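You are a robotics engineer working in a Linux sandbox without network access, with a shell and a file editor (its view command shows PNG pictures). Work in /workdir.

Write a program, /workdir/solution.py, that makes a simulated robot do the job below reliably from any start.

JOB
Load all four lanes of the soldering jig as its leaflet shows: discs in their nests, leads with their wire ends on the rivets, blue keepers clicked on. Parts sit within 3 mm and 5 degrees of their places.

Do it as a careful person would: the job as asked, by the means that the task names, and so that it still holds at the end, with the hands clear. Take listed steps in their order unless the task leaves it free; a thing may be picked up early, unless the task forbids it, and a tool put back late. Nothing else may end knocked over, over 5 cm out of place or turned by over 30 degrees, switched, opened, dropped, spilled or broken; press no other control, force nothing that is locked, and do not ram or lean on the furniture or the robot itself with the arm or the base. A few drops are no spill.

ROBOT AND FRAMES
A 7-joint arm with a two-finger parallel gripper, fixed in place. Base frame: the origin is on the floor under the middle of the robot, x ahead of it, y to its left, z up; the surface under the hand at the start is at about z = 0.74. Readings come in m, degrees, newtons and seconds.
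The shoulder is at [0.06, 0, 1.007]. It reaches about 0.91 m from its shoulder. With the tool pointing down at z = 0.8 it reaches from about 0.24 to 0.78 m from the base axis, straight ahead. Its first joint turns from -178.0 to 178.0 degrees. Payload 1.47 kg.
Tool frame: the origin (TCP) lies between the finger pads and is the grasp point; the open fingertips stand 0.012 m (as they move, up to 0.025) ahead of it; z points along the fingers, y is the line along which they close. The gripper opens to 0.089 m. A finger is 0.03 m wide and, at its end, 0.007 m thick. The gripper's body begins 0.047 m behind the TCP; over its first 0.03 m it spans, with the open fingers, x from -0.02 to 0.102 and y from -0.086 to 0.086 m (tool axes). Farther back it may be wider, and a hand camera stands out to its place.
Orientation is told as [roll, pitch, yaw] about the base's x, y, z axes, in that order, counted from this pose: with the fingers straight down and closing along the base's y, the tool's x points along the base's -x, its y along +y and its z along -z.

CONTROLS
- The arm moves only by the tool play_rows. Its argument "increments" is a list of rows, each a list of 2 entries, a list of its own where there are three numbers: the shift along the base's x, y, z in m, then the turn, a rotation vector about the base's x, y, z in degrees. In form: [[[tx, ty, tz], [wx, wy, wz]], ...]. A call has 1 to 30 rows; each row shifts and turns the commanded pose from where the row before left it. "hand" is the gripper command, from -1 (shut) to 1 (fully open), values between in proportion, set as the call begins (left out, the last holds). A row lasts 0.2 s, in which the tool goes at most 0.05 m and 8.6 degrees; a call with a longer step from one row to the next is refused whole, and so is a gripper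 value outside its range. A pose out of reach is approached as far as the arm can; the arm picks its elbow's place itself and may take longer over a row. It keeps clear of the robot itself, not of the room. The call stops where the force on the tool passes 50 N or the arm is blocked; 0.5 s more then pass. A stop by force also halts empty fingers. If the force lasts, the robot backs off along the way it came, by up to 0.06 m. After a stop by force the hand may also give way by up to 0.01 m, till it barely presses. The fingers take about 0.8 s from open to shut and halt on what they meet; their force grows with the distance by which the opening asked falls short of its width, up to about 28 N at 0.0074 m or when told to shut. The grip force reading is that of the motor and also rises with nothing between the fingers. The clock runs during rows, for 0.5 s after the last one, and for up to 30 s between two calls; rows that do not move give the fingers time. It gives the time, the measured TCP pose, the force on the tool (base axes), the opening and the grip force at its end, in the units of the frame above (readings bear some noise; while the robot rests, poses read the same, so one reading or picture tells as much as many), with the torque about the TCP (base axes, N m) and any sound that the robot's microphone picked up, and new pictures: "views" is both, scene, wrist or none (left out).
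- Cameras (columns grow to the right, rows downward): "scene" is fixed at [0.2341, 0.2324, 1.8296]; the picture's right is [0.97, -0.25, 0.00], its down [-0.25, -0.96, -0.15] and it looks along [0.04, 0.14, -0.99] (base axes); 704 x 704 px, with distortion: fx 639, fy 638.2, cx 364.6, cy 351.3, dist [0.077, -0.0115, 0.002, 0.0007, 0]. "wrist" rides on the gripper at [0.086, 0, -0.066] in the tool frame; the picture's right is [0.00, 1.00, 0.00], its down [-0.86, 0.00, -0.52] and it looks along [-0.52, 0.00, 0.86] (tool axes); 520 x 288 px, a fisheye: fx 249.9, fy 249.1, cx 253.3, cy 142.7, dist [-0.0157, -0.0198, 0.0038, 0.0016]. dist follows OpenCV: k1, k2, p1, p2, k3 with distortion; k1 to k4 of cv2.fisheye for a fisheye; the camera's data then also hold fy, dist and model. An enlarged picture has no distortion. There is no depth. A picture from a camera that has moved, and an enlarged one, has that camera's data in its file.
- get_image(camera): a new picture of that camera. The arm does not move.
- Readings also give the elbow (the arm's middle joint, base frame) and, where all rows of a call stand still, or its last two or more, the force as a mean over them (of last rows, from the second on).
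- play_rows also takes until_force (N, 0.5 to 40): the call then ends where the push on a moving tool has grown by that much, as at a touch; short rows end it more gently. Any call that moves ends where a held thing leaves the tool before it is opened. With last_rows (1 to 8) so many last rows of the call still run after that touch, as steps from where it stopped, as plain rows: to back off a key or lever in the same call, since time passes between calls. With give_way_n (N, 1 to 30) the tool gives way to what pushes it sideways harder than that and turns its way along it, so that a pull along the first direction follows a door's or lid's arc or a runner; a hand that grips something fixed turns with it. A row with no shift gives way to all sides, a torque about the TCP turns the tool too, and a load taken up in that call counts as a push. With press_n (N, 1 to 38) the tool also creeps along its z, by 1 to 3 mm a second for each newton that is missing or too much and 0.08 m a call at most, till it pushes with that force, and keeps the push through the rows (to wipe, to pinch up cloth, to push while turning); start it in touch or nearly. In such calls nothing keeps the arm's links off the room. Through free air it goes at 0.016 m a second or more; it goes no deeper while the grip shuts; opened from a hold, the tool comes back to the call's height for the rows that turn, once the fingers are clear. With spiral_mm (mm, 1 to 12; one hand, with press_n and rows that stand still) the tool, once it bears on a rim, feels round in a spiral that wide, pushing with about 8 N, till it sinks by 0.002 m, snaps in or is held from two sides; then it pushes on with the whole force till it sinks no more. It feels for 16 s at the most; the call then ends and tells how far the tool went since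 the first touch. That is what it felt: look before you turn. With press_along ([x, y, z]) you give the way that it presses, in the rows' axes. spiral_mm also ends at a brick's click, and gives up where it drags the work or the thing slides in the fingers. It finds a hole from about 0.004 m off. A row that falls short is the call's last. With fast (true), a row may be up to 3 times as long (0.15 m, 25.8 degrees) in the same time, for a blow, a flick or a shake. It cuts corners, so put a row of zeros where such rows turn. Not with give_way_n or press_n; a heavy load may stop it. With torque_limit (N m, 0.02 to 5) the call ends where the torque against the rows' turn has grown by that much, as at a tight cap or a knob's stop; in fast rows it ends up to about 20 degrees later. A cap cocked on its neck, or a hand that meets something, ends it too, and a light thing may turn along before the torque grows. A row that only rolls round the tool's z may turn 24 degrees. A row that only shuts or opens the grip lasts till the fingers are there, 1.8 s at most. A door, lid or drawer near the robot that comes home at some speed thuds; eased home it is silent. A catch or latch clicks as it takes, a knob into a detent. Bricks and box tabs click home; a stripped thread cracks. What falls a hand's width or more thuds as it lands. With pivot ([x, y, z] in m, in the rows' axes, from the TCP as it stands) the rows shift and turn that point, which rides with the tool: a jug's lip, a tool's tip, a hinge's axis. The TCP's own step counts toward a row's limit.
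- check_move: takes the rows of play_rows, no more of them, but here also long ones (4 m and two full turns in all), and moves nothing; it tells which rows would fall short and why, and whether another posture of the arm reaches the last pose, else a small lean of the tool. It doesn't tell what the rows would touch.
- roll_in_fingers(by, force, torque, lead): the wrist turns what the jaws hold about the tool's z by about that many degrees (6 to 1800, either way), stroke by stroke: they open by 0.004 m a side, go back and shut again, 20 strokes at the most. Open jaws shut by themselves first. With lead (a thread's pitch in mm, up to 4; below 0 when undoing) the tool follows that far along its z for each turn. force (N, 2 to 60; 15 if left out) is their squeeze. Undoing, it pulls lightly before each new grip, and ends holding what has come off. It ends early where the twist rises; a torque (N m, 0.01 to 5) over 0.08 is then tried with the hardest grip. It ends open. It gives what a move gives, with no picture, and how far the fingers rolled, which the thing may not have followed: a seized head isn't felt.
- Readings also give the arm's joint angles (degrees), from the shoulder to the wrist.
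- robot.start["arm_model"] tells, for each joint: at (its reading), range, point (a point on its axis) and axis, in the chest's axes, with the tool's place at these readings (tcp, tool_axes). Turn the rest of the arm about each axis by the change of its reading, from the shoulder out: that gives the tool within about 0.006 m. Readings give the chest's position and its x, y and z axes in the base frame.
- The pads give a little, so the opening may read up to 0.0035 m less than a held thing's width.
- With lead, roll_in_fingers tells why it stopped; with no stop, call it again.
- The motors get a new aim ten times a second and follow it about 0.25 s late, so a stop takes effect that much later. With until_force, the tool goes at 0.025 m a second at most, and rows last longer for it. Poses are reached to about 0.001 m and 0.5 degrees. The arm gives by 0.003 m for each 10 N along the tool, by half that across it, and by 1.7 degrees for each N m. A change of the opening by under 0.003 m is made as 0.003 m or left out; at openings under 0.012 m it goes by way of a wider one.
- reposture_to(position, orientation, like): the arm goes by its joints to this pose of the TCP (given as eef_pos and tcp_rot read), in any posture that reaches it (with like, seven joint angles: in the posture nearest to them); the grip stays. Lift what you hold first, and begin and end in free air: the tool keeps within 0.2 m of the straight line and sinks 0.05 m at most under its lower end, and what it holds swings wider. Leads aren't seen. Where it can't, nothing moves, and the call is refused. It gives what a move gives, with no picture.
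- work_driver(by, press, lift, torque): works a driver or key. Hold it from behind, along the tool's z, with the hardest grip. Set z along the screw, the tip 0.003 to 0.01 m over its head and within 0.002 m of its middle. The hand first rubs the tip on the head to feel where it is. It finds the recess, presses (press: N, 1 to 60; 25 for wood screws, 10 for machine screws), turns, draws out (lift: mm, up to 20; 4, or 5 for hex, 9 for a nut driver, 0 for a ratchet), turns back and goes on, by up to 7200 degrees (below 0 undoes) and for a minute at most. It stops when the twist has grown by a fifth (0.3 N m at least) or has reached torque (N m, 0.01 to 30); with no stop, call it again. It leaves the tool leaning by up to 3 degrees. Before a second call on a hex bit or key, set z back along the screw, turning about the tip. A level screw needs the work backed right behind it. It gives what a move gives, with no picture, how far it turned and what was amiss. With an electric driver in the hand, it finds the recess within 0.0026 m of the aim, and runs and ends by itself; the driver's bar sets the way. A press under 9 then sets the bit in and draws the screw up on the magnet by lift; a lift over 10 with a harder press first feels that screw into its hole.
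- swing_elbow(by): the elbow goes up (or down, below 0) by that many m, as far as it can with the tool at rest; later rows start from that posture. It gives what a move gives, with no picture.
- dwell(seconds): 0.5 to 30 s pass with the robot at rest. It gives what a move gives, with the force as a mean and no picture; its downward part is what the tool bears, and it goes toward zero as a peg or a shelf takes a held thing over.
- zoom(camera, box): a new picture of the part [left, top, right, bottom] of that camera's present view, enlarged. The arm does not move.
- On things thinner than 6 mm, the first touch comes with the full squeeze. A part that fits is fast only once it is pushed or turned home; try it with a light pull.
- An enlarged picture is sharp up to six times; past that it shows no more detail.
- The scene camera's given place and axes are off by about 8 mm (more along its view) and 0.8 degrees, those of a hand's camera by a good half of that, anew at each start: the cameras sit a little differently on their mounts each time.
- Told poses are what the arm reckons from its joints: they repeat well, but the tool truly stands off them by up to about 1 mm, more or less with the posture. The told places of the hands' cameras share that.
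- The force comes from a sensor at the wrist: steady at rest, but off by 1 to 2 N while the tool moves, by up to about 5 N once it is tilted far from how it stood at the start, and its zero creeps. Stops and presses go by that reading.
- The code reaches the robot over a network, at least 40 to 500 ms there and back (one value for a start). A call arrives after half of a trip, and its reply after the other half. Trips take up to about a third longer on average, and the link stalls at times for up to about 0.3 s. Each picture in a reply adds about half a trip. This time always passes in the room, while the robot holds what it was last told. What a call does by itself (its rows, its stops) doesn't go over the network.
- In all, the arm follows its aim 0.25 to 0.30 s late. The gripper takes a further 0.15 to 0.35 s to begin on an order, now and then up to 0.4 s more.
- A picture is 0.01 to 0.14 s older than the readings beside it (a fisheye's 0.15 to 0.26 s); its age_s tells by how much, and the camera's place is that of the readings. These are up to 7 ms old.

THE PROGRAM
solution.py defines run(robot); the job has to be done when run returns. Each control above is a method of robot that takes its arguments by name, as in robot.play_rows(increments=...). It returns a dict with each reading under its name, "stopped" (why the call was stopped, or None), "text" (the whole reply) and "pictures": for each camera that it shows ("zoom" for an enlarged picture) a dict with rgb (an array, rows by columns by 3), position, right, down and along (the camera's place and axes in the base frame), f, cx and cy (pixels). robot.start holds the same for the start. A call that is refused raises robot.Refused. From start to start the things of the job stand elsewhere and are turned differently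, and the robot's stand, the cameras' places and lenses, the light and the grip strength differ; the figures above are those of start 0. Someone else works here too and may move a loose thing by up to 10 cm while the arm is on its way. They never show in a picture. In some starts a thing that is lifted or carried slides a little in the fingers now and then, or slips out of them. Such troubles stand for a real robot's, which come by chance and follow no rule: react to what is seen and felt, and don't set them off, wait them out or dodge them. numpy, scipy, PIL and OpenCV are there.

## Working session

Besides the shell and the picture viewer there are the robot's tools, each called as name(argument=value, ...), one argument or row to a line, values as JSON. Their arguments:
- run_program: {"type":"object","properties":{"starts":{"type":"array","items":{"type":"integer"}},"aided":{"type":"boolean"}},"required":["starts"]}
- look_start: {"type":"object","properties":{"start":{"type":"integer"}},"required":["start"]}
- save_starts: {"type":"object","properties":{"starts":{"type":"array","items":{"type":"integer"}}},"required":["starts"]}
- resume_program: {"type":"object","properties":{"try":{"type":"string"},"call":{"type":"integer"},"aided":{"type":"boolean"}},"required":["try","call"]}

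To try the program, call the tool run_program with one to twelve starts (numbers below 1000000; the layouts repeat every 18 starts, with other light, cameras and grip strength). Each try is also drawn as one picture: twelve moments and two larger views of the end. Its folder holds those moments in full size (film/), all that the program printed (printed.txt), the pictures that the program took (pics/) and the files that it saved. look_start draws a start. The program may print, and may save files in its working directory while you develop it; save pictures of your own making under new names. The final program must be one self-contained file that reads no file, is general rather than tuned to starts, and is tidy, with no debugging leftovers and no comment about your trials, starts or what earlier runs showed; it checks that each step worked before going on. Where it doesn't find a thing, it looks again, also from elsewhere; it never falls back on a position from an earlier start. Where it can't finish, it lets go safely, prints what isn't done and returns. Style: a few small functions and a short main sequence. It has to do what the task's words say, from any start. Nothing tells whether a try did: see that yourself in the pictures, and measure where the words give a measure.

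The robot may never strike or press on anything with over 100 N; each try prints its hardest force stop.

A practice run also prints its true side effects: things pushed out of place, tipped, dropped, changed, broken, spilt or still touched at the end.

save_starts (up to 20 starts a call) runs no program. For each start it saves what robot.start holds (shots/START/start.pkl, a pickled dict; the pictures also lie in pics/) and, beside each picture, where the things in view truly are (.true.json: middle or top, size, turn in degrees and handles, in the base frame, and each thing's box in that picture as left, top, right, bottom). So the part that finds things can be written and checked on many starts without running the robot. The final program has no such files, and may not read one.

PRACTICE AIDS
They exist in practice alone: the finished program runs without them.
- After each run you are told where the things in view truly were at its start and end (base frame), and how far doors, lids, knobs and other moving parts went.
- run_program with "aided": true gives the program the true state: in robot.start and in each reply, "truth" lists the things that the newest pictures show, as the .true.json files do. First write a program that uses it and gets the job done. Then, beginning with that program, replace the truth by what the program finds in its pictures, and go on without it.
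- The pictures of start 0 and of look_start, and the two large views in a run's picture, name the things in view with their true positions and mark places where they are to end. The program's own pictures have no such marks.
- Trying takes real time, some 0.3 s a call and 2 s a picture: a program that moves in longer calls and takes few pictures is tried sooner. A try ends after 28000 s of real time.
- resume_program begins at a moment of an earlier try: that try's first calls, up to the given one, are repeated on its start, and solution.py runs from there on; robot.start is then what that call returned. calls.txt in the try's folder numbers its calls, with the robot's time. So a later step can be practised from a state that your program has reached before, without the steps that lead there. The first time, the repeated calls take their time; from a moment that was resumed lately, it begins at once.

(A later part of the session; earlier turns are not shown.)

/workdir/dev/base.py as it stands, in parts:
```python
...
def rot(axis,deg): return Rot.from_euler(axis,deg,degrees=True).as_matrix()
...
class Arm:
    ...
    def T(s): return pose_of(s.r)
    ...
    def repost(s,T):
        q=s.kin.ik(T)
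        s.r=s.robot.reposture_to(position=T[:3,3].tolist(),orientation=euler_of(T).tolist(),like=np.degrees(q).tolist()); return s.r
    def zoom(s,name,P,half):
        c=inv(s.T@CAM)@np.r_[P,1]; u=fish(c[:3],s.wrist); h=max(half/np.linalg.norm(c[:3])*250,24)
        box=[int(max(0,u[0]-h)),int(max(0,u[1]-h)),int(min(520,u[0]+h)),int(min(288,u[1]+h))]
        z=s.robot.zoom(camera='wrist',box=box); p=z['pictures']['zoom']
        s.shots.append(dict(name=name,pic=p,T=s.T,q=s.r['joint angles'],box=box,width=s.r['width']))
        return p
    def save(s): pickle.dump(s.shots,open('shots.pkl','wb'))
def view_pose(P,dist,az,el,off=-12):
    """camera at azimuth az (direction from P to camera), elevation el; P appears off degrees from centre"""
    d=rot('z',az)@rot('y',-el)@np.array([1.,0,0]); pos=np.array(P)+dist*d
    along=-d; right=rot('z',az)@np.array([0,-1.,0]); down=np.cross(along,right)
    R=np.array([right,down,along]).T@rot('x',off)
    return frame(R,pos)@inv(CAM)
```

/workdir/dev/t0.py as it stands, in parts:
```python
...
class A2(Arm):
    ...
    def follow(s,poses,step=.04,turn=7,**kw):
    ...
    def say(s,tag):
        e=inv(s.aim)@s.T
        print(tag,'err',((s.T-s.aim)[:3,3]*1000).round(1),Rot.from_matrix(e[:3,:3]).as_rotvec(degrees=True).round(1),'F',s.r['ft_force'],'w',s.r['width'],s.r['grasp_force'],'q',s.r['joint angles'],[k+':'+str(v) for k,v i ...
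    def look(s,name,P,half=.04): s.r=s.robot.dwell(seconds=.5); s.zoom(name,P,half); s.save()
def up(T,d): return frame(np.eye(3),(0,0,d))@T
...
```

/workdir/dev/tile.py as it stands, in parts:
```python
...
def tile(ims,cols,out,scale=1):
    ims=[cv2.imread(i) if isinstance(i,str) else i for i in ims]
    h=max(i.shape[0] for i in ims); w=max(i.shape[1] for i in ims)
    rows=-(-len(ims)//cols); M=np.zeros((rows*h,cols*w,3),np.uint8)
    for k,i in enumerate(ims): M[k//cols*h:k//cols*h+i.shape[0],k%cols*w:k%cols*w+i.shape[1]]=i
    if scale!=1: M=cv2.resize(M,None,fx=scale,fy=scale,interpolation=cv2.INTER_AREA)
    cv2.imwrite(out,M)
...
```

```bash
cd /workdir && cat > dev/t3.py <<'EOF'
def run(robot):
    a=A2(robot); c=robot.start['pictures']['scene']; P=c['position']+c['along']*(.74-c['position'][2])/c['along'][2]
    az=np.degrees(np.arctan2(P[1],P[0]-.06)); r=np.hypot(P[0]-.06,P[1])
    if a.T[2,3]<1.08: a.follow([up(a.T,1.08-a.T[2,3])])
    a.repost(view_pose(rot('z',az)@[max(r-.05,.36),0,.74]+[.06,0,0],.54,az,90,0)); a.r=robot.dwell(seconds=.5)
    for box in ([83,20,263,200],[243,20,423,200]):
        a.shots.append(dict(name='s',pic=robot.zoom(camera='wrist',box=box)['pictures']['zoom'],T=a.T))
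    a.shots.append(dict(name='f',pic=robot.get_image(camera='wrist')['pictures']['wrist'],T=a.T)); a.save()
    p=a.shots[0]['pic']; print(p['f'],p['cx'],p['cy'],a.r['joint angles'],a.r['time_s'])
EOF
cat dev/base.py dev/t0.py dev/t3.py > solution.py
```

```text
(no output)
```

run_program(
  starts=[0,1,2,3,5,6,7,8,9,11,13,15],
  aided=true,
)

```text
start 0: the program ran to its end; ended at 6 s after 6 calls; force stops 0; side effects: none; picture: runs/010_start0/film.png
truly, at the start (base frame, m): black holder disc middle [0.526, 0.209, 0.751], turned 67.0 degrees; straight holder lead middle [0.176, 0.591, 0.766], turned -42.0 degrees; black holder disc middle [0.74, 0.362, 0.751], turned -137.0 degrees; straight holder lead middle [0.138, 0.669, 0.747], turned -54.0 degrees; black holder disc middle [0.665, 0.253, 0.751], turned 74.0 degrees; straight holder lead middle [0.239, 0.535, 0.766], turned -42.0 degrees; black holder disc middle [0.452, 0.179, 0.751], turned -72.0 degrees; straight holder lead middle [0.441, 0.484, 0.755], turned -130.0 degrees; blue keeper middle [0.686, 0.389, 0.747], turned -43.0 degrees; blue keeper middle [0.578, 0.244, 0.747], turned -45.0 degrees; blue keeper middle [0.458, 0.254, 0.747], turned 61.0 degrees; blue keeper middle [0.641, 0.317, 0.747], turned -54.0 degrees; lead rest middle [0.199, 0.522, 0.754], turned -42.0 degrees
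truly, at the end (base frame, m): black holder disc middle [0.526, 0.209, 0.751], turned 67.0 degrees; straight holder lead middle [0.176, 0.591, 0.766], turned -42.0 degrees; black holder disc middle [0.74, 0.362, 0.751], turned -137.0 degrees; straight holder lead middle [0.138, 0.669, 0.747], turned -54.0 degrees; black holder disc middle [0.665, 0.253, 0.751], turned 74.0 degrees; straight holder lead middle [0.239, 0.535, 0.766], turned -42.0 degrees; black holder disc middle [0.452, 0.179, 0.751], turned -72.0 degrees; straight holder lead middle [0.441, 0.484, 0.755], turned -130.0 degrees; blue keeper middle [0.686, 0.389, 0.747], turned -43.0 degrees; blue keeper middle [0.578, 0.244, 0.747], turned -45.0 degrees; blue keeper middle [0.458, 0.254, 0.747], turned 61.0 degrees; blue keeper middle [0.641, 0.317, 0.747], turned -54.0 degrees
529.9 497.2 363.8 [61.8, -46.0, -0.4, 131.6, -0.5, 63.6, 0.4] 5.4

start 1: the program ran to its end; ended at 6 s after 6 calls; force stops 0; side effects: none; picture: runs/010_start1/film.png
truly, at the start (base frame, m): black holder disc middle [0.49, 0.246, 0.751], turned 169.0 degrees; straight holder lead middle [0.212, 0.632, 0.766], turned -45.0 degrees; black holder disc middle [0.769, 0.386, 0.751], turned 5.0 degrees; straight holder lead middle [0.242, 0.603, 0.766], turned -45.0 degrees; black holder disc middle [0.622, 0.42, 0.751], turned -54.0 degrees; straight holder lead middle [0.199, 0.697, 0.747], turned -44.0 degrees; black holder disc middle [0.56, 0.166, 0.751], turned 179.0 degrees; straight holder lead middle [0.378, 0.57, 0.756], turned 125.0 degrees; blue keeper middle [0.695, 0.321, 0.747], turned -63.0 degrees; blue keeper middle [0.519, 0.197, 0.747], turned 49.0 degrees; blue keeper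 middle [0.649, 0.286, 0.747], turned 176.0 degrees; blue keeper middle [0.551, 0.307, 0.747], turned 145.0 degrees
truly, at the end (base frame, m): black holder disc middle [0.49, 0.246, 0.751], turned 169.0 degrees; straight holder lead middle [0.212, 0.632, 0.766], turned -45.0 degrees; black holder disc middle [0.769, 0.386, 0.751], turned 5.0 degrees; straight holder lead middle [0.242, 0.603, 0.766], turned -45.0 degrees; black holder disc middle [0.622, 0.42, 0.751], turned -54.0 degrees; straight holder lead middle [0.199, 0.697, 0.747], turned -44.0 degrees; black holder disc middle [0.56, 0.166, 0.751], turned 179.0 degrees; straight holder lead middle [0.378, 0.57, 0.756], turned 125.0 degrees; blue keeper middle [0.695, 0.321, 0.747], turned -63.0 degrees; blue keeper middle [0.519, 0.197, 0.747], turned 49.0 degrees; blue keeper middle [0.649, 0.286, 0.747], turned 176.0 degrees; blue keeper middle [0.551, 0.307, 0.747], turned 145.0 degrees
529.9 497.2 363.8 [48.6, -34.8, 1.1, 125.3, 1.0, 58.5, -0.8] 5.7

start 2: the program ran to its end; ended at 6 s after 5 calls; force stops 0; side effects: none; picture: runs/010_start2/film.png
truly, at the start (base frame, m): black holder disc middle [0.713, 0.261, 0.751], turned -62.0 degrees; straight holder lead middle [0.14, 0.551, 0.747], turned 136.0 degrees; black holder disc middle [0.49, 0.038, 0.751], turned 68.0 degrees; straight holder lead middle [0.203, 0.508, 0.766], turned -45.0 degrees; black holder disc middle [0.65, 0.242, 0.751], turned -86.0 degrees; straight holder lead middle [0.232, 0.478, 0.766], turned -45.0 degrees; black holder disc middle [0.346, 0.104, 0.751], turned 67.0 degrees; straight holder lead middle [0.33, 0.424, 0.757], turned 151.0 degrees; blue keeper middle [0.553,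 0.098, 0.747], turned 162.0 degrees; blue keeper middle [0.462, 0.081, 0.747], turned 63.0 degrees; blue keeper middle [0.278, 0.164, 0.747], turned 48.0 degrees; blue keeper middle [0.442, 0.157, 0.747], turned 151.0 degrees; lead rest middle [0.193, 0.468, 0.754], turned -45.0 degrees; leaflet middle [0.557, 0.632, 0.873], turned -47.0 degrees
truly, at the end (base frame, m): black holder disc middle [0.713, 0.261, 0.751], turned -62.0 degrees; straight holder lead middle [0.14, 0.551, 0.747], turned 136.0 degrees; black holder disc middle [0.49, 0.038, 0.751], turned 68.0 degrees; straight holder lead middle [0.203, 0.508, 0.766], turned -45.0 degrees; black holder disc middle [0.65, 0.242, 0.751], turned -86.0 degrees; straight holder lead middle [0.232, 0.478, 0.766], turned -45.0 degrees; black holder disc middle [0.346, 0.104, 0.751], turned 67.0 degrees; straight holder lead middle [0.33, 0.424, 0.757], turned 151.0 degrees; blue keeper middle [0.553, 0.098, 0.747], turned 162.0 degrees; blue keeper middle [0.462, 0.081, 0.747], turned 63.0 degrees; blue keeper middle [0.278, 0.164, 0.747], turned 48.0 degrees; blue keeper middle [0.442, 0.157, 0.747], turned 151.0 degrees
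529.9 497.2 363.8 [42.7, -52.4, 0.9, 134.3, 0.8, 67.2, -0.7] 4.6

start 3: the program ran to its end; ended at 5 s after 5 calls; force stops 0; side effects: none; picture: runs/010_start3/film.png
truly, at the start (base frame, m): black holder disc middle [0.428, -0.315, 0.751], turned -26.0 degrees; straight holder lead middle [0.399, 0.199, 0.766], turned -88.0 degrees; black holder disc middle [0.589, -0.311, 0.751], turned -103.0 degrees; straight holder lead middle [0.434, 0.268, 0.747], turned -97.0 degrees; black holder disc middle [0.234, -0.318, 0.751], turned 27.0 degrees; straight holder lead middle [0.402, 0.115, 0.766], turned -88.0 degrees; black holder disc middle [0.516, -0.277, 0.751], turned -136.0 degrees; straight holder lead middle [0.483, 0.028, 0.747], turned 87.0 degrees; blue keeper middle [0.484, -0.369, 0.747], turned -17.0 degrees; blue keeper middle [0.401, -0.256, 0.747], turned -142.0 degrees; blue keeper middle [0.325, -0.251, 0.747], turned -38.0 degrees; blue keeper middle [0.327, -0.349, 0.747], turned 151.0 degrees; lead rest middle [0.366, 0.135, 0.754], turned -88.0 degrees
truly, at the end (base frame, m): black holder disc middle [0.428, -0.315, 0.751], turned -26.0 degrees; straight holder lead middle [0.399, 0.199, 0.766], turned -88.0 degrees; black holder disc middle [0.589, -0.311, 0.751], turned -103.0 degrees; straight holder lead middle [0.434, 0.268, 0.747], turned -97.0 degrees; black holder disc middle [0.234, -0.318, 0.751], turned 27.0 degrees; straight holder lead middle [0.402, 0.115, 0.766], turned -88.0 degrees; black holder disc middle [0.516, -0.277, 0.751], turned -136.0 degrees; straight holder lead middle [0.483, 0.028, 0.747], turned 87.0 degrees; blue keeper middle [0.484, -0.369, 0.747], turned -17.0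 degrees; blue keeper middle [0.401, -0.256, 0.747], turned -142.0 degrees; blue keeper middle [0.325, -0.251, 0.747], turned -38.0 degrees; blue keeper middle [0.327, -0.349, 0.747], turned 151.0 degrees
529.9 497.2 363.8 [-4.3, -52.4, 0.0, 134.5, -0.3, 67.0, 0.4] 4.7

start 5: the program ran to its end; ended at 5 s after 5 calls; force stops 0; side effects: none; picture: runs/010_start5/film.png
truly, at the start (base frame, m): black holder disc middle [0.237, 0.203, 0.751], turned -162.0 degrees; straight holder lead middle [0.471, 0.704, 0.755], turned -92.0 degrees; black holder disc middle [0.394, 0.13, 0.751], turned -147.0 degrees; straight holder lead middle [0.463, 0.625, 0.766], turned -105.0 degrees; black holder disc middle [0.427, 0.067, 0.751], turned 96.0 degrees; straight holder lead middle [0.452, 0.584, 0.766], turned -105.0 degrees; black holder disc middle [0.718, 0.104, 0.751], turned -109.0 degrees; straight holder lead middle [0.437, 0.386, 0.757], turned 8.0 degrees; blue keeper middle [0.61, 0.133, 0.747], turned -63.0 degrees; blue keeper middle [0.51, 0.224, 0.747], turned 165.0 degrees; blue keeper middle [0.49, 0.136, 0.747], turned -55.0 degrees; blue keeper middle [0.324, 0.119, 0.747], turned -120.0 degrees
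truly, at the end (base frame, m): black holder disc middle [0.237, 0.203, 0.751], turned -162.0 degrees; straight holder lead middle [0.471, 0.704, 0.755], turned -92.0 degrees; black holder disc middle [0.394, 0.13, 0.751], turned -147.0 degrees; straight holder lead middle [0.463, 0.625, 0.766], turned -105.0 degrees; black holder disc middle [0.427, 0.067, 0.751], turned 96.0 degrees; straight holder lead middle [0.452, 0.584, 0.766], turned -105.0 degrees; black holder disc middle [0.718, 0.104, 0.751], turned -109.0 degrees; straight holder lead middle [0.437, 0.386, 0.757], turned 8.0 degrees; blue keeper middle [0.61, 0.133, 0.747], turned -63.0 degrees; blue keeper middle [0.51, 0.224, 0.747], turned 165.0 degrees; blue keeper middle [0.49, 0.136, 0.747], turned -55.0 degrees; blue keeper middle [0.324, 0.119, 0.747], turned -120.0 degrees
529.9 497.2 363.8 [42.9, -43.9, 0.9, 130.7, 0.8, 62.1, -0.8] 4.4

start 6: the program ran to its end; ended at 7 s after 5 calls; force stops 0; side effects: none; picture: runs/010_start6/film.png
truly, at the start (base frame, m): black holder disc middle [0.718, 0.342, 0.751], turned -59.0 degrees; straight holder lead middle [0.317, 0.435, 0.747], turned 138.0 degrees; black holder disc middle [0.486, 0.086, 0.751], turned 27.0 degrees; straight holder lead middle [0.171, 0.571, 0.761], turned 125.0 degrees; black holder disc middle [0.609, 0.272, 0.751], turned -79.0 degrees; straight holder lead middle [0.234, 0.529, 0.766], turned -46.0 degrees; black holder disc middle [0.54, 0.067, 0.751], turned -34.0 degrees; straight holder lead middle [0.263, 0.498, 0.766], turned -46.0 degrees; blue keeper middle [0.654, 0.333, 0.747], turned -33.0 degrees; blue keeper middle [0.687, 0.395, 0.747], turned 140.0 degrees; blue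 keeper middle [0.626, 0.193, 0.747], turned 147.0 degrees; blue keeper middle [0.512, 0.142, 0.747], turned 112.0 degrees
truly, at the end (base frame, m): black holder disc middle [0.718, 0.342, 0.751], turned -59.0 degrees; straight holder lead middle [0.317, 0.435, 0.747], turned 138.0 degrees; black holder disc middle [0.486, 0.086, 0.751], turned 27.0 degrees; straight holder lead middle [0.171, 0.571, 0.761], turned 125.0 degrees; black holder disc middle [0.609, 0.272, 0.751], turned -79.0 degrees; straight holder lead middle [0.234, 0.529, 0.766], turned -46.0 degrees; black holder disc middle [0.54, 0.067, 0.751], turned -34.0 degrees; straight holder lead middle [0.263, 0.498, 0.766], turned -46.0 degrees; blue keeper middle [0.654, 0.333, 0.747], turned -33.0 degrees; blue keeper middle [0.687, 0.395, 0.747], turned 140.0 degrees; blue keeper middle [0.626, 0.193, 0.747], turned 147.0 degrees; blue keeper middle [0.512, 0.142, 0.747], turned 112.0 degrees
529.9 497.2 363.8 [34.0, -35.3, -0.3, 125.8, -0.2, 58.5, 0.3] 5.2

start 7: the program ran to its end; ended at 8 s after 6 calls; force stops 0; side effects: none; picture: runs/010_start7/film.png
truly, at the start (base frame, m): black holder disc middle [0.564, -0.187, 0.751], turned -140.0 degrees; straight holder lead middle [0.378, 0.248, 0.766], turned -89.0 degrees; black holder disc middle [0.687, -0.281, 0.751], turned -55.0 degrees; straight holder lead middle [0.379, 0.206, 0.766], turned -89.0 degrees; black holder disc middle [0.379, -0.318, 0.751], turned -35.0 degrees; straight holder lead middle [0.38, 0.164, 0.766], turned -89.0 degrees; black holder disc middle [0.455, -0.287, 0.751], turned -143.0 degrees; straight holder lead middle [0.371, 0.0, 0.757], turned -23.0 degrees; blue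 keeper middle [0.462, -0.215, 0.747], turned 158.0 degrees; blue keeper middle [0.243, -0.239, 0.747], turned 69.0 degrees; blue keeper middle [0.53, -0.256, 0.747], turned 111.0 degrees; blue keeper middle [0.373, -0.235, 0.747], turned -135.0 degrees; leaflet middle [0.746, 0.041, 0.873], turned -89.0 degrees; lead rest middle [0.344, 0.184, 0.754], turned -89.0 degrees
truly, at the end (base frame, m): black holder disc middle [0.564, -0.187, 0.751], turned -140.0 degrees; straight holder lead middle [0.378, 0.248, 0.766], turned -89.0 degrees; black holder disc middle [0.687, -0.281, 0.751], turned -55.0 degrees; straight holder lead middle [0.379, 0.206, 0.766], turned -89.0 degrees; black holder disc middle [0.379, -0.318, 0.751], turned -35.0 degrees; straight holder lead middle [0.38, 0.164, 0.766], turned -89.0 degrees; black holder disc middle [0.455, -0.287, 0.751], turned -143.0 degrees; straight holder lead middle [0.371, 0.0, 0.757], turned -23.0 degrees; blue keeper middle [0.462, -0.215, 0.747], turned 158.0 degrees; blue keeper middle [0.243, -0.239, 0.747], turned 69.0 degrees; blue keeper middle [0.53, -0.256, 0.747], turned 111.0 degrees; blue keeper middle [0.373, -0.235, 0.747], turned -135.0 degrees
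529.9 497.2 363.8 [-14.0, -52.3, -0.3, 134.4, -0.4, 67.1, 0.4] 6.6

start 8: the program ran to its end; ended at 7 s after 5 calls; force stops 0; side effects: none; picture: runs/010_start8/film.png
truly, at the start (base frame, m): black holder disc middle [0.717, 0.306, 0.751], turned -153.0 degrees; straight holder lead middle [0.252, 0.763, 0.747], turned -43.0 degrees; black holder disc middle [0.598, 0.388, 0.751], turned 64.0 degrees; straight holder lead middle [0.275, 0.674, 0.766], turned -39.0 degrees; black holder disc middle [0.519, 0.289, 0.751], turned 172.0 degrees; straight holder lead middle [0.308, 0.647, 0.766], turned -39.0 degrees; black holder disc middle [0.732, 0.4, 0.751], turned 40.0 degrees; straight holder lead middle [0.34, 0.621, 0.766], turned -39.0 degrees; blue keeper middle [0.634, 0.234, 0.747], turned 4.0 degrees; blue keeper middle [0.513, 0.166, 0.747], turned 167.0 degrees; blue keeper middle [0.629, 0.339, 0.747], turned 37.0 degrees; blue keeper middle [0.577, 0.188, 0.747], turned -94.0 degrees
truly, at the end (base frame, m): black holder disc middle [0.717, 0.306, 0.751], turned -153.0 degrees; straight holder lead middle [0.252, 0.763, 0.747], turned -43.0 degrees; black holder disc middle [0.598, 0.388, 0.751], turned 64.0 degrees; straight holder lead middle [0.275, 0.674, 0.766], turned -39.0 degrees; black holder disc middle [0.519, 0.289, 0.751], turned 172.0 degrees; straight holder lead middle [0.308, 0.647, 0.766], turned -39.0 degrees; black holder disc middle [0.732, 0.4, 0.751], turned 40.0 degrees; straight holder lead middle [0.34, 0.621, 0.766], turned -39.0 degrees; blue keeper middle [0.634, 0.234, 0.747], turned 4.0 degrees; blue keeper middle [0.513, 0.166, 0.747], turned 167.0 degrees; blue keeper middle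 [0.629, 0.339, 0.747], turned 37.0 degrees; blue keeper middle [0.577, 0.188, 0.747], turned -94.0 degrees
529.9 497.2 363.8 [40.4, -22.5, 0.7, 116.4, 0.5, 55.1, -0.6] 5.1

start 9: the program ran to its end; ended at 6 s after 6 calls; force stops 0; side effects: none; picture: runs/010_start9/film.png
truly, at the start (base frame, m): black holder disc middle [0.588, 0.231, 0.751], turned -67.0 degrees; straight holder lead middle [0.395, 0.471, 0.765], turned -23.0 degrees; black holder disc middle [0.574, 0.296, 0.751], turned -128.0 degrees; straight holder lead middle [0.145, 0.657, 0.747], turned 138.0 degrees; black holder disc middle [0.673, 0.37, 0.751], turned 117.0 degrees; straight holder lead middle [0.227, 0.531, 0.766], turned -40.0 degrees; black holder disc middle [0.626, 0.341, 0.751], turned 62.0 degrees; straight holder lead middle [0.259, 0.504, 0.766], turned -40.0 degrees; blue keeper middle [0.455, 0.261, 0.747], turned -143.0 degrees; blue keeper middle [0.679, 0.293, 0.747], turned 11.0 degrees; blue keeper middle [0.44, 0.156, 0.747], turned -180.0 degrees; blue keeper middle [0.484, 0.215, 0.747], turned -30.0 degrees; lead rest middle [0.189, 0.518, 0.754], turned -40.0 degrees
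truly, at the end (base frame, m): black holder disc middle [0.588, 0.231, 0.751], turned -67.0 degrees; straight holder lead middle [0.395, 0.471, 0.765], turned -23.0 degrees; black holder disc middle [0.574, 0.296, 0.751], turned -128.0 degrees; straight holder lead middle [0.145, 0.657, 0.747], turned 138.0 degrees; black holder disc middle [0.673, 0.37, 0.751], turned 117.0 degrees; straight holder lead middle [0.227, 0.531, 0.766], turned -40.0 degrees; black holder disc middle [0.626, 0.341, 0.751], turned 62.0 degrees; straight holder lead middle [0.259, 0.504, 0.766], turned -40.0 degrees; blue keeper middle [0.455, 0.261, 0.747], turned -143.0 degrees; blue keeper middle [0.679, 0.293, 0.747], turned 11.0 degrees; blue keeper middle [0.44, 0.156, 0.747], turned -180.0 degrees; blue keeper middle [0.484, 0.215, 0.747], turned -30.0 degrees
529.9 497.2 363.8 [57.7, -14.8, 2.4, 109.7, 0.8, 54.2, -0.7] 5.5

start 11: the program ran to its end; ended at 6 s after 6 calls; force stops 0; side effects: none; picture: runs/010_start11/film.png
truly, at the start (base frame, m): black holder disc middle [0.603, 0.407, 0.751], turned 5.0 degrees; straight holder lead middle [0.134, 0.676, 0.766], turned -64.0 degrees; black holder disc middle [0.644, 0.361, 0.751], turned 116.0 degrees; straight holder lead middle [0.153, 0.638, 0.766], turned -64.0 degrees; black holder disc middle [0.47, 0.227, 0.751], turned 119.0 degrees; straight holder lead middle [0.172, 0.601, 0.766], turned -64.0 degrees; black holder disc middle [0.456, 0.562, 0.751], turned -48.0 degrees; straight holder lead middle [0.284, 0.508, 0.757], turned -39.0 degrees; blue keeper middle [0.433, 0.289, 0.747], turned -143.0 degrees; blue keeper middle [0.378, 0.223, 0.747], turned 24.0 degrees; blue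 keeper middle [0.399, 0.137, 0.747], turned -168.0 degrees; blue keeper middle [0.499, 0.324, 0.747], turned -87.0 degrees; lead rest middle [0.131, 0.604, 0.754], turned -64.0 degrees; yellow tray middle [-0.131, 0.697, 0.755], turned -45.0 degrees
truly, at the end (base frame, m): black holder disc middle [0.603, 0.407, 0.751], turned 5.0 degrees; straight holder lead middle [0.134, 0.676, 0.766], turned -64.0 degrees; black holder disc middle [0.644, 0.361, 0.751], turned 116.0 degrees; straight holder lead middle [0.153, 0.638, 0.766], turned -64.0 degrees; black holder disc middle [0.47, 0.227, 0.751], turned 119.0 degrees; straight holder lead middle [0.172, 0.601, 0.766], turned -64.0 degrees; black holder disc middle [0.456, 0.562, 0.751], turned -48.0 degrees; straight holder lead middle [0.284, 0.508, 0.757], turned -39.0 degrees; blue keeper middle [0.433, 0.289, 0.747], turned -143.0 degrees; blue keeper middle [0.378, 0.223, 0.747], turned 24.0 degrees; blue keeper middle [0.399, 0.137, 0.747], turned -168.0 degrees; blue keeper middle [0.499, 0.324, 0.747], turned -87.0 degrees
529.9 497.2 363.8 [50.4, -37.6, 1.4, 127.1, 1.2, 59.7, -1.0] 5.0

start 13: the program ran to its end; ended at 8 s after 6 calls; force stops 0; side effects: none; picture: runs/010_start13/film.png
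truly, at the start (base frame, m): black holder disc middle [0.617, -0.179, 0.751], turned -53.0 degrees; straight holder lead middle [0.457, 0.258, 0.766], turned -90.0 degrees; black holder disc middle [0.612, -0.243, 0.751], turned -137.0 degrees; straight holder lead middle [0.436, 0.317, 0.747], turned 90.0 degrees; black holder disc middle [0.499, -0.21, 0.751], turned -20.0 degrees; straight holder lead middle [0.456, 0.174, 0.766], turned -90.0 degrees; black holder disc middle [0.525, -0.267, 0.751], turned -108.0 degrees; straight holder lead middle [0.435, -0.012, 0.755], turned 156.0 degrees; blue keeper middle [0.306, -0.254, 0.747], turned 163.0 degrees; blue keeper middle [0.305, -0.333, 0.747], turned 153.0 degrees; blue keeper middle [0.372, -0.287, 0.747], turned -15.0 degrees; blue keeper middle [0.628, -0.31, 0.747], turned -150.0 degrees; lead rest middle [0.421, 0.196, 0.754], turned -90.0 degrees; leaflet middle [0.783, -0.104, 0.873], turned -94.0 degrees
truly, at the end (base frame, m): black holder disc middle [0.617, -0.179, 0.751], turned -53.0 degrees; straight holder lead middle [0.457, 0.258, 0.766], turned -90.0 degrees; black holder disc middle [0.612, -0.243, 0.751], turned -137.0 degrees; straight holder lead middle [0.436, 0.317, 0.747], turned 90.0 degrees; black holder disc middle [0.499, -0.21, 0.751], turned -20.0 degrees; straight holder lead middle [0.456, 0.174, 0.766], turned -90.0 degrees; black holder disc middle [0.525, -0.267, 0.751], turned -108.0 degrees; straight holder lead middle [0.435, -0.012, 0.755], turned 156.0 degrees; blue keeper middle [0.306, -0.254, 0.747], turned 163.0 degrees; blue keeper middle [0.305, -0.333, 0.747], turned 153.0 degrees; blue keeper middle [0.372, -0.287, 0.747], turned -15.0 degrees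; blue keeper middle [0.628, -0.31, 0.747], turned -150.0 degrees
529.9 497.2 363.8 [-5.7, -52.6, 0.0, 134.6, -0.2, 66.8, 0.4] 6.1

start 15: the program ran to its end; ended at 7 s after 6 calls; force stops 0; side effects: none; picture: runs/010_start15/film.png
truly, at the start (base frame, m): black holder disc middle [0.721, 0.238, 0.751], turned 10.0 degrees; straight holder lead middle [0.294, 0.506, 0.766], turned -44.0 degrees; black holder disc middle [0.514, 0.064, 0.751], turned -45.0 degrees; straight holder lead middle [0.237, 0.552, 0.747], turned 142.0 degrees; black holder disc middle [0.621, 0.153, 0.751], turned -16.0 degrees; straight holder lead middle [0.355, 0.448, 0.766], turned -44.0 degrees; black holder disc middle [0.591, 0.054, 0.751], turned 119.0 degrees; straight holder lead middle [0.444, 0.433, 0.753], turned 150.0 degrees; blue keeper middle [0.752, 0.332, 0.747], turned -58.0 degrees; blue keeper middle [0.791, 0.253, 0.747], turned -49.0 degrees; blue keeper middle [0.701, 0.155, 0.747], turned -97.0 degrees; blue keeper middle [0.794, 0.166, 0.747], turned 161.0 degrees; lead rest middle [0.315, 0.437, 0.754], turned -44.0 degrees; leaflet middle [0.755, 0.555, 0.873], turned -45.0 degrees
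truly, at the end (base frame, m): black holder disc middle [0.721, 0.238, 0.751], turned 10.0 degrees; straight holder lead middle [0.294, 0.506, 0.766], turned -44.0 degrees; black holder disc middle [0.514, 0.064, 0.751], turned -45.0 degrees; straight holder lead middle [0.237, 0.552, 0.747], turned 142.0 degrees; black holder disc middle [0.621, 0.153, 0.751], turned -16.0 degrees; straight holder lead middle [0.355, 0.448, 0.766], turned -44.0 degrees; black holder disc middle [0.591, 0.054, 0.751], turned 119.0 degrees; straight holder lead middle [0.444, 0.433, 0.753], turned 150.0 degrees; blue keeper middle [0.752, 0.332, 0.747], turned -58.0 degrees; blue keeper middle [0.791, 0.253, 0.747], turned -49.0 degrees; blue keeper middle [0.701, 0.155, 0.747], turned -97.0 degrees; blue keeper middle [0.794, 0.166, 0.747], turned 161.0 degrees
529.9 497.2 363.8 [37.8, -28.6, 1.0, 121.2, 0.9, 56.2, -0.6] 6.0
```

```bash
cd /workdir && ls -la --time-style=full-iso runs/*/shots.pkl | tail -12 && ls runs/010*/ && python3 - <<'EOF'
import pickle,sys,cv2,glob
sys.path.insert(0,'/workdir/dev'); from tile import tile
ims=[]
for f in sorted(glob.glob('/workdir/runs/*/shots.pkl'))[-12:]:
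    for s in pickle.load(open(f,'rb'))[:2]:
        im=s['pic']['rgb'][:,:,::-1].copy(); cv2.putText(im,f.split('/')[-2],(5,30),0,.8,(0,0,255),2); ims.append(im)
tile(ims[:12],4,'/workdir/dev/a.png',.9); tile(ims[12:],4,'/workdir/dev/b.png',.9)
EOF
```

```text
-rw-r--r-- 1 agent agent  2073554 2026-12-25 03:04:37.588598229 +0000 runs/010_start0/shots.pkl
-rw-r--r-- 1 agent agent  2073554 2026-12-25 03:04:54.958291907 +0000 runs/010_start1/shots.pkl
-rw-r--r-- 1 agent agent  2073554 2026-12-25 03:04:36.717882885 +0000 runs/010_start11/shots.pkl
-rw-r--r-- 1 agent agent  2073554 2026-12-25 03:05:12.433881281 +0000 runs/010_start13/shots.pkl
-rw-r--r-- 1 agent agent  2073554 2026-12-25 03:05:12.465881280 +0000 runs/010_start15/shots.pkl
-rw-r--r-- 1 agent agent  2073554 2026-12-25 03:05:10.291866603 +0000 runs/010_start2/shots.pkl
-rw-r--r-- 1 agent agent  2073554 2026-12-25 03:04:52.577882173 +0000 runs/010_start3/shots.pkl
-rw-r--r-- 1 agent agent  2073554 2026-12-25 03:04:53.147134507 +0000 runs/010_start5/shots.pkl
-rw-r--r-- 1 agent agent  2073554 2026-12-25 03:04:55.886461359 +0000 runs/010_start6/shots.pkl
-rw-r--r-- 1 agent agent  2073554 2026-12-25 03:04:37.632670928 +0000 runs/010_start7/shots.pkl
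-rw-r--r-- 1 agent agent  2073554 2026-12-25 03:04:36.857882879 +0000 runs/010_start8/shots.pkl
-rw-r--r-- 1 agent agent  2073554 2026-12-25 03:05:11.875216165 +0000 runs/010_start9/shots.pkl
runs/010_start0/:
calls.txt
film
film.png
pics
printed.txt
shots.pkl
solution.py

runs/010_start1/:
calls.txt
film
film.png
pics
printed.txt
shots.pkl
solution.py

runs/010_start11/:
calls.txt
film
film.png
pics
printed.txt
shots.pkl
solution.py

runs/010_start13/:
calls.txt
film
film.png
pics
printed.txt
shots.pkl
solution.py

runs/010_start15/:
calls.txt
film
film.png
pics
printed.txt
shots.pkl
solution.py

runs/010_start2/:
calls.txt
film
film.png
pics
printed.txt
shots.pkl
solution.py

runs/010_start3/:
calls.txt
film
film.png
pics
printed.txt
shots.pkl
solution.py

runs/010_start5/:
calls.txt
film
film.png
pics
printed.txt
shots.pkl
solution.py

runs/010_start6/:
calls.txt
film
film.png
pics
printed.txt
shots.pkl
solution.py

runs/010_start7/:
calls.txt
film
film.png
pics
printed.txt
shots.pkl
solution.py

runs/010_start8/:
calls.txt
film
film.png
pics
printed.txt
shots.pkl
solution.py

runs/010_start9/:
calls.txt
film
film.png
pics
printed.txt
shots.pkl
solution.py
```

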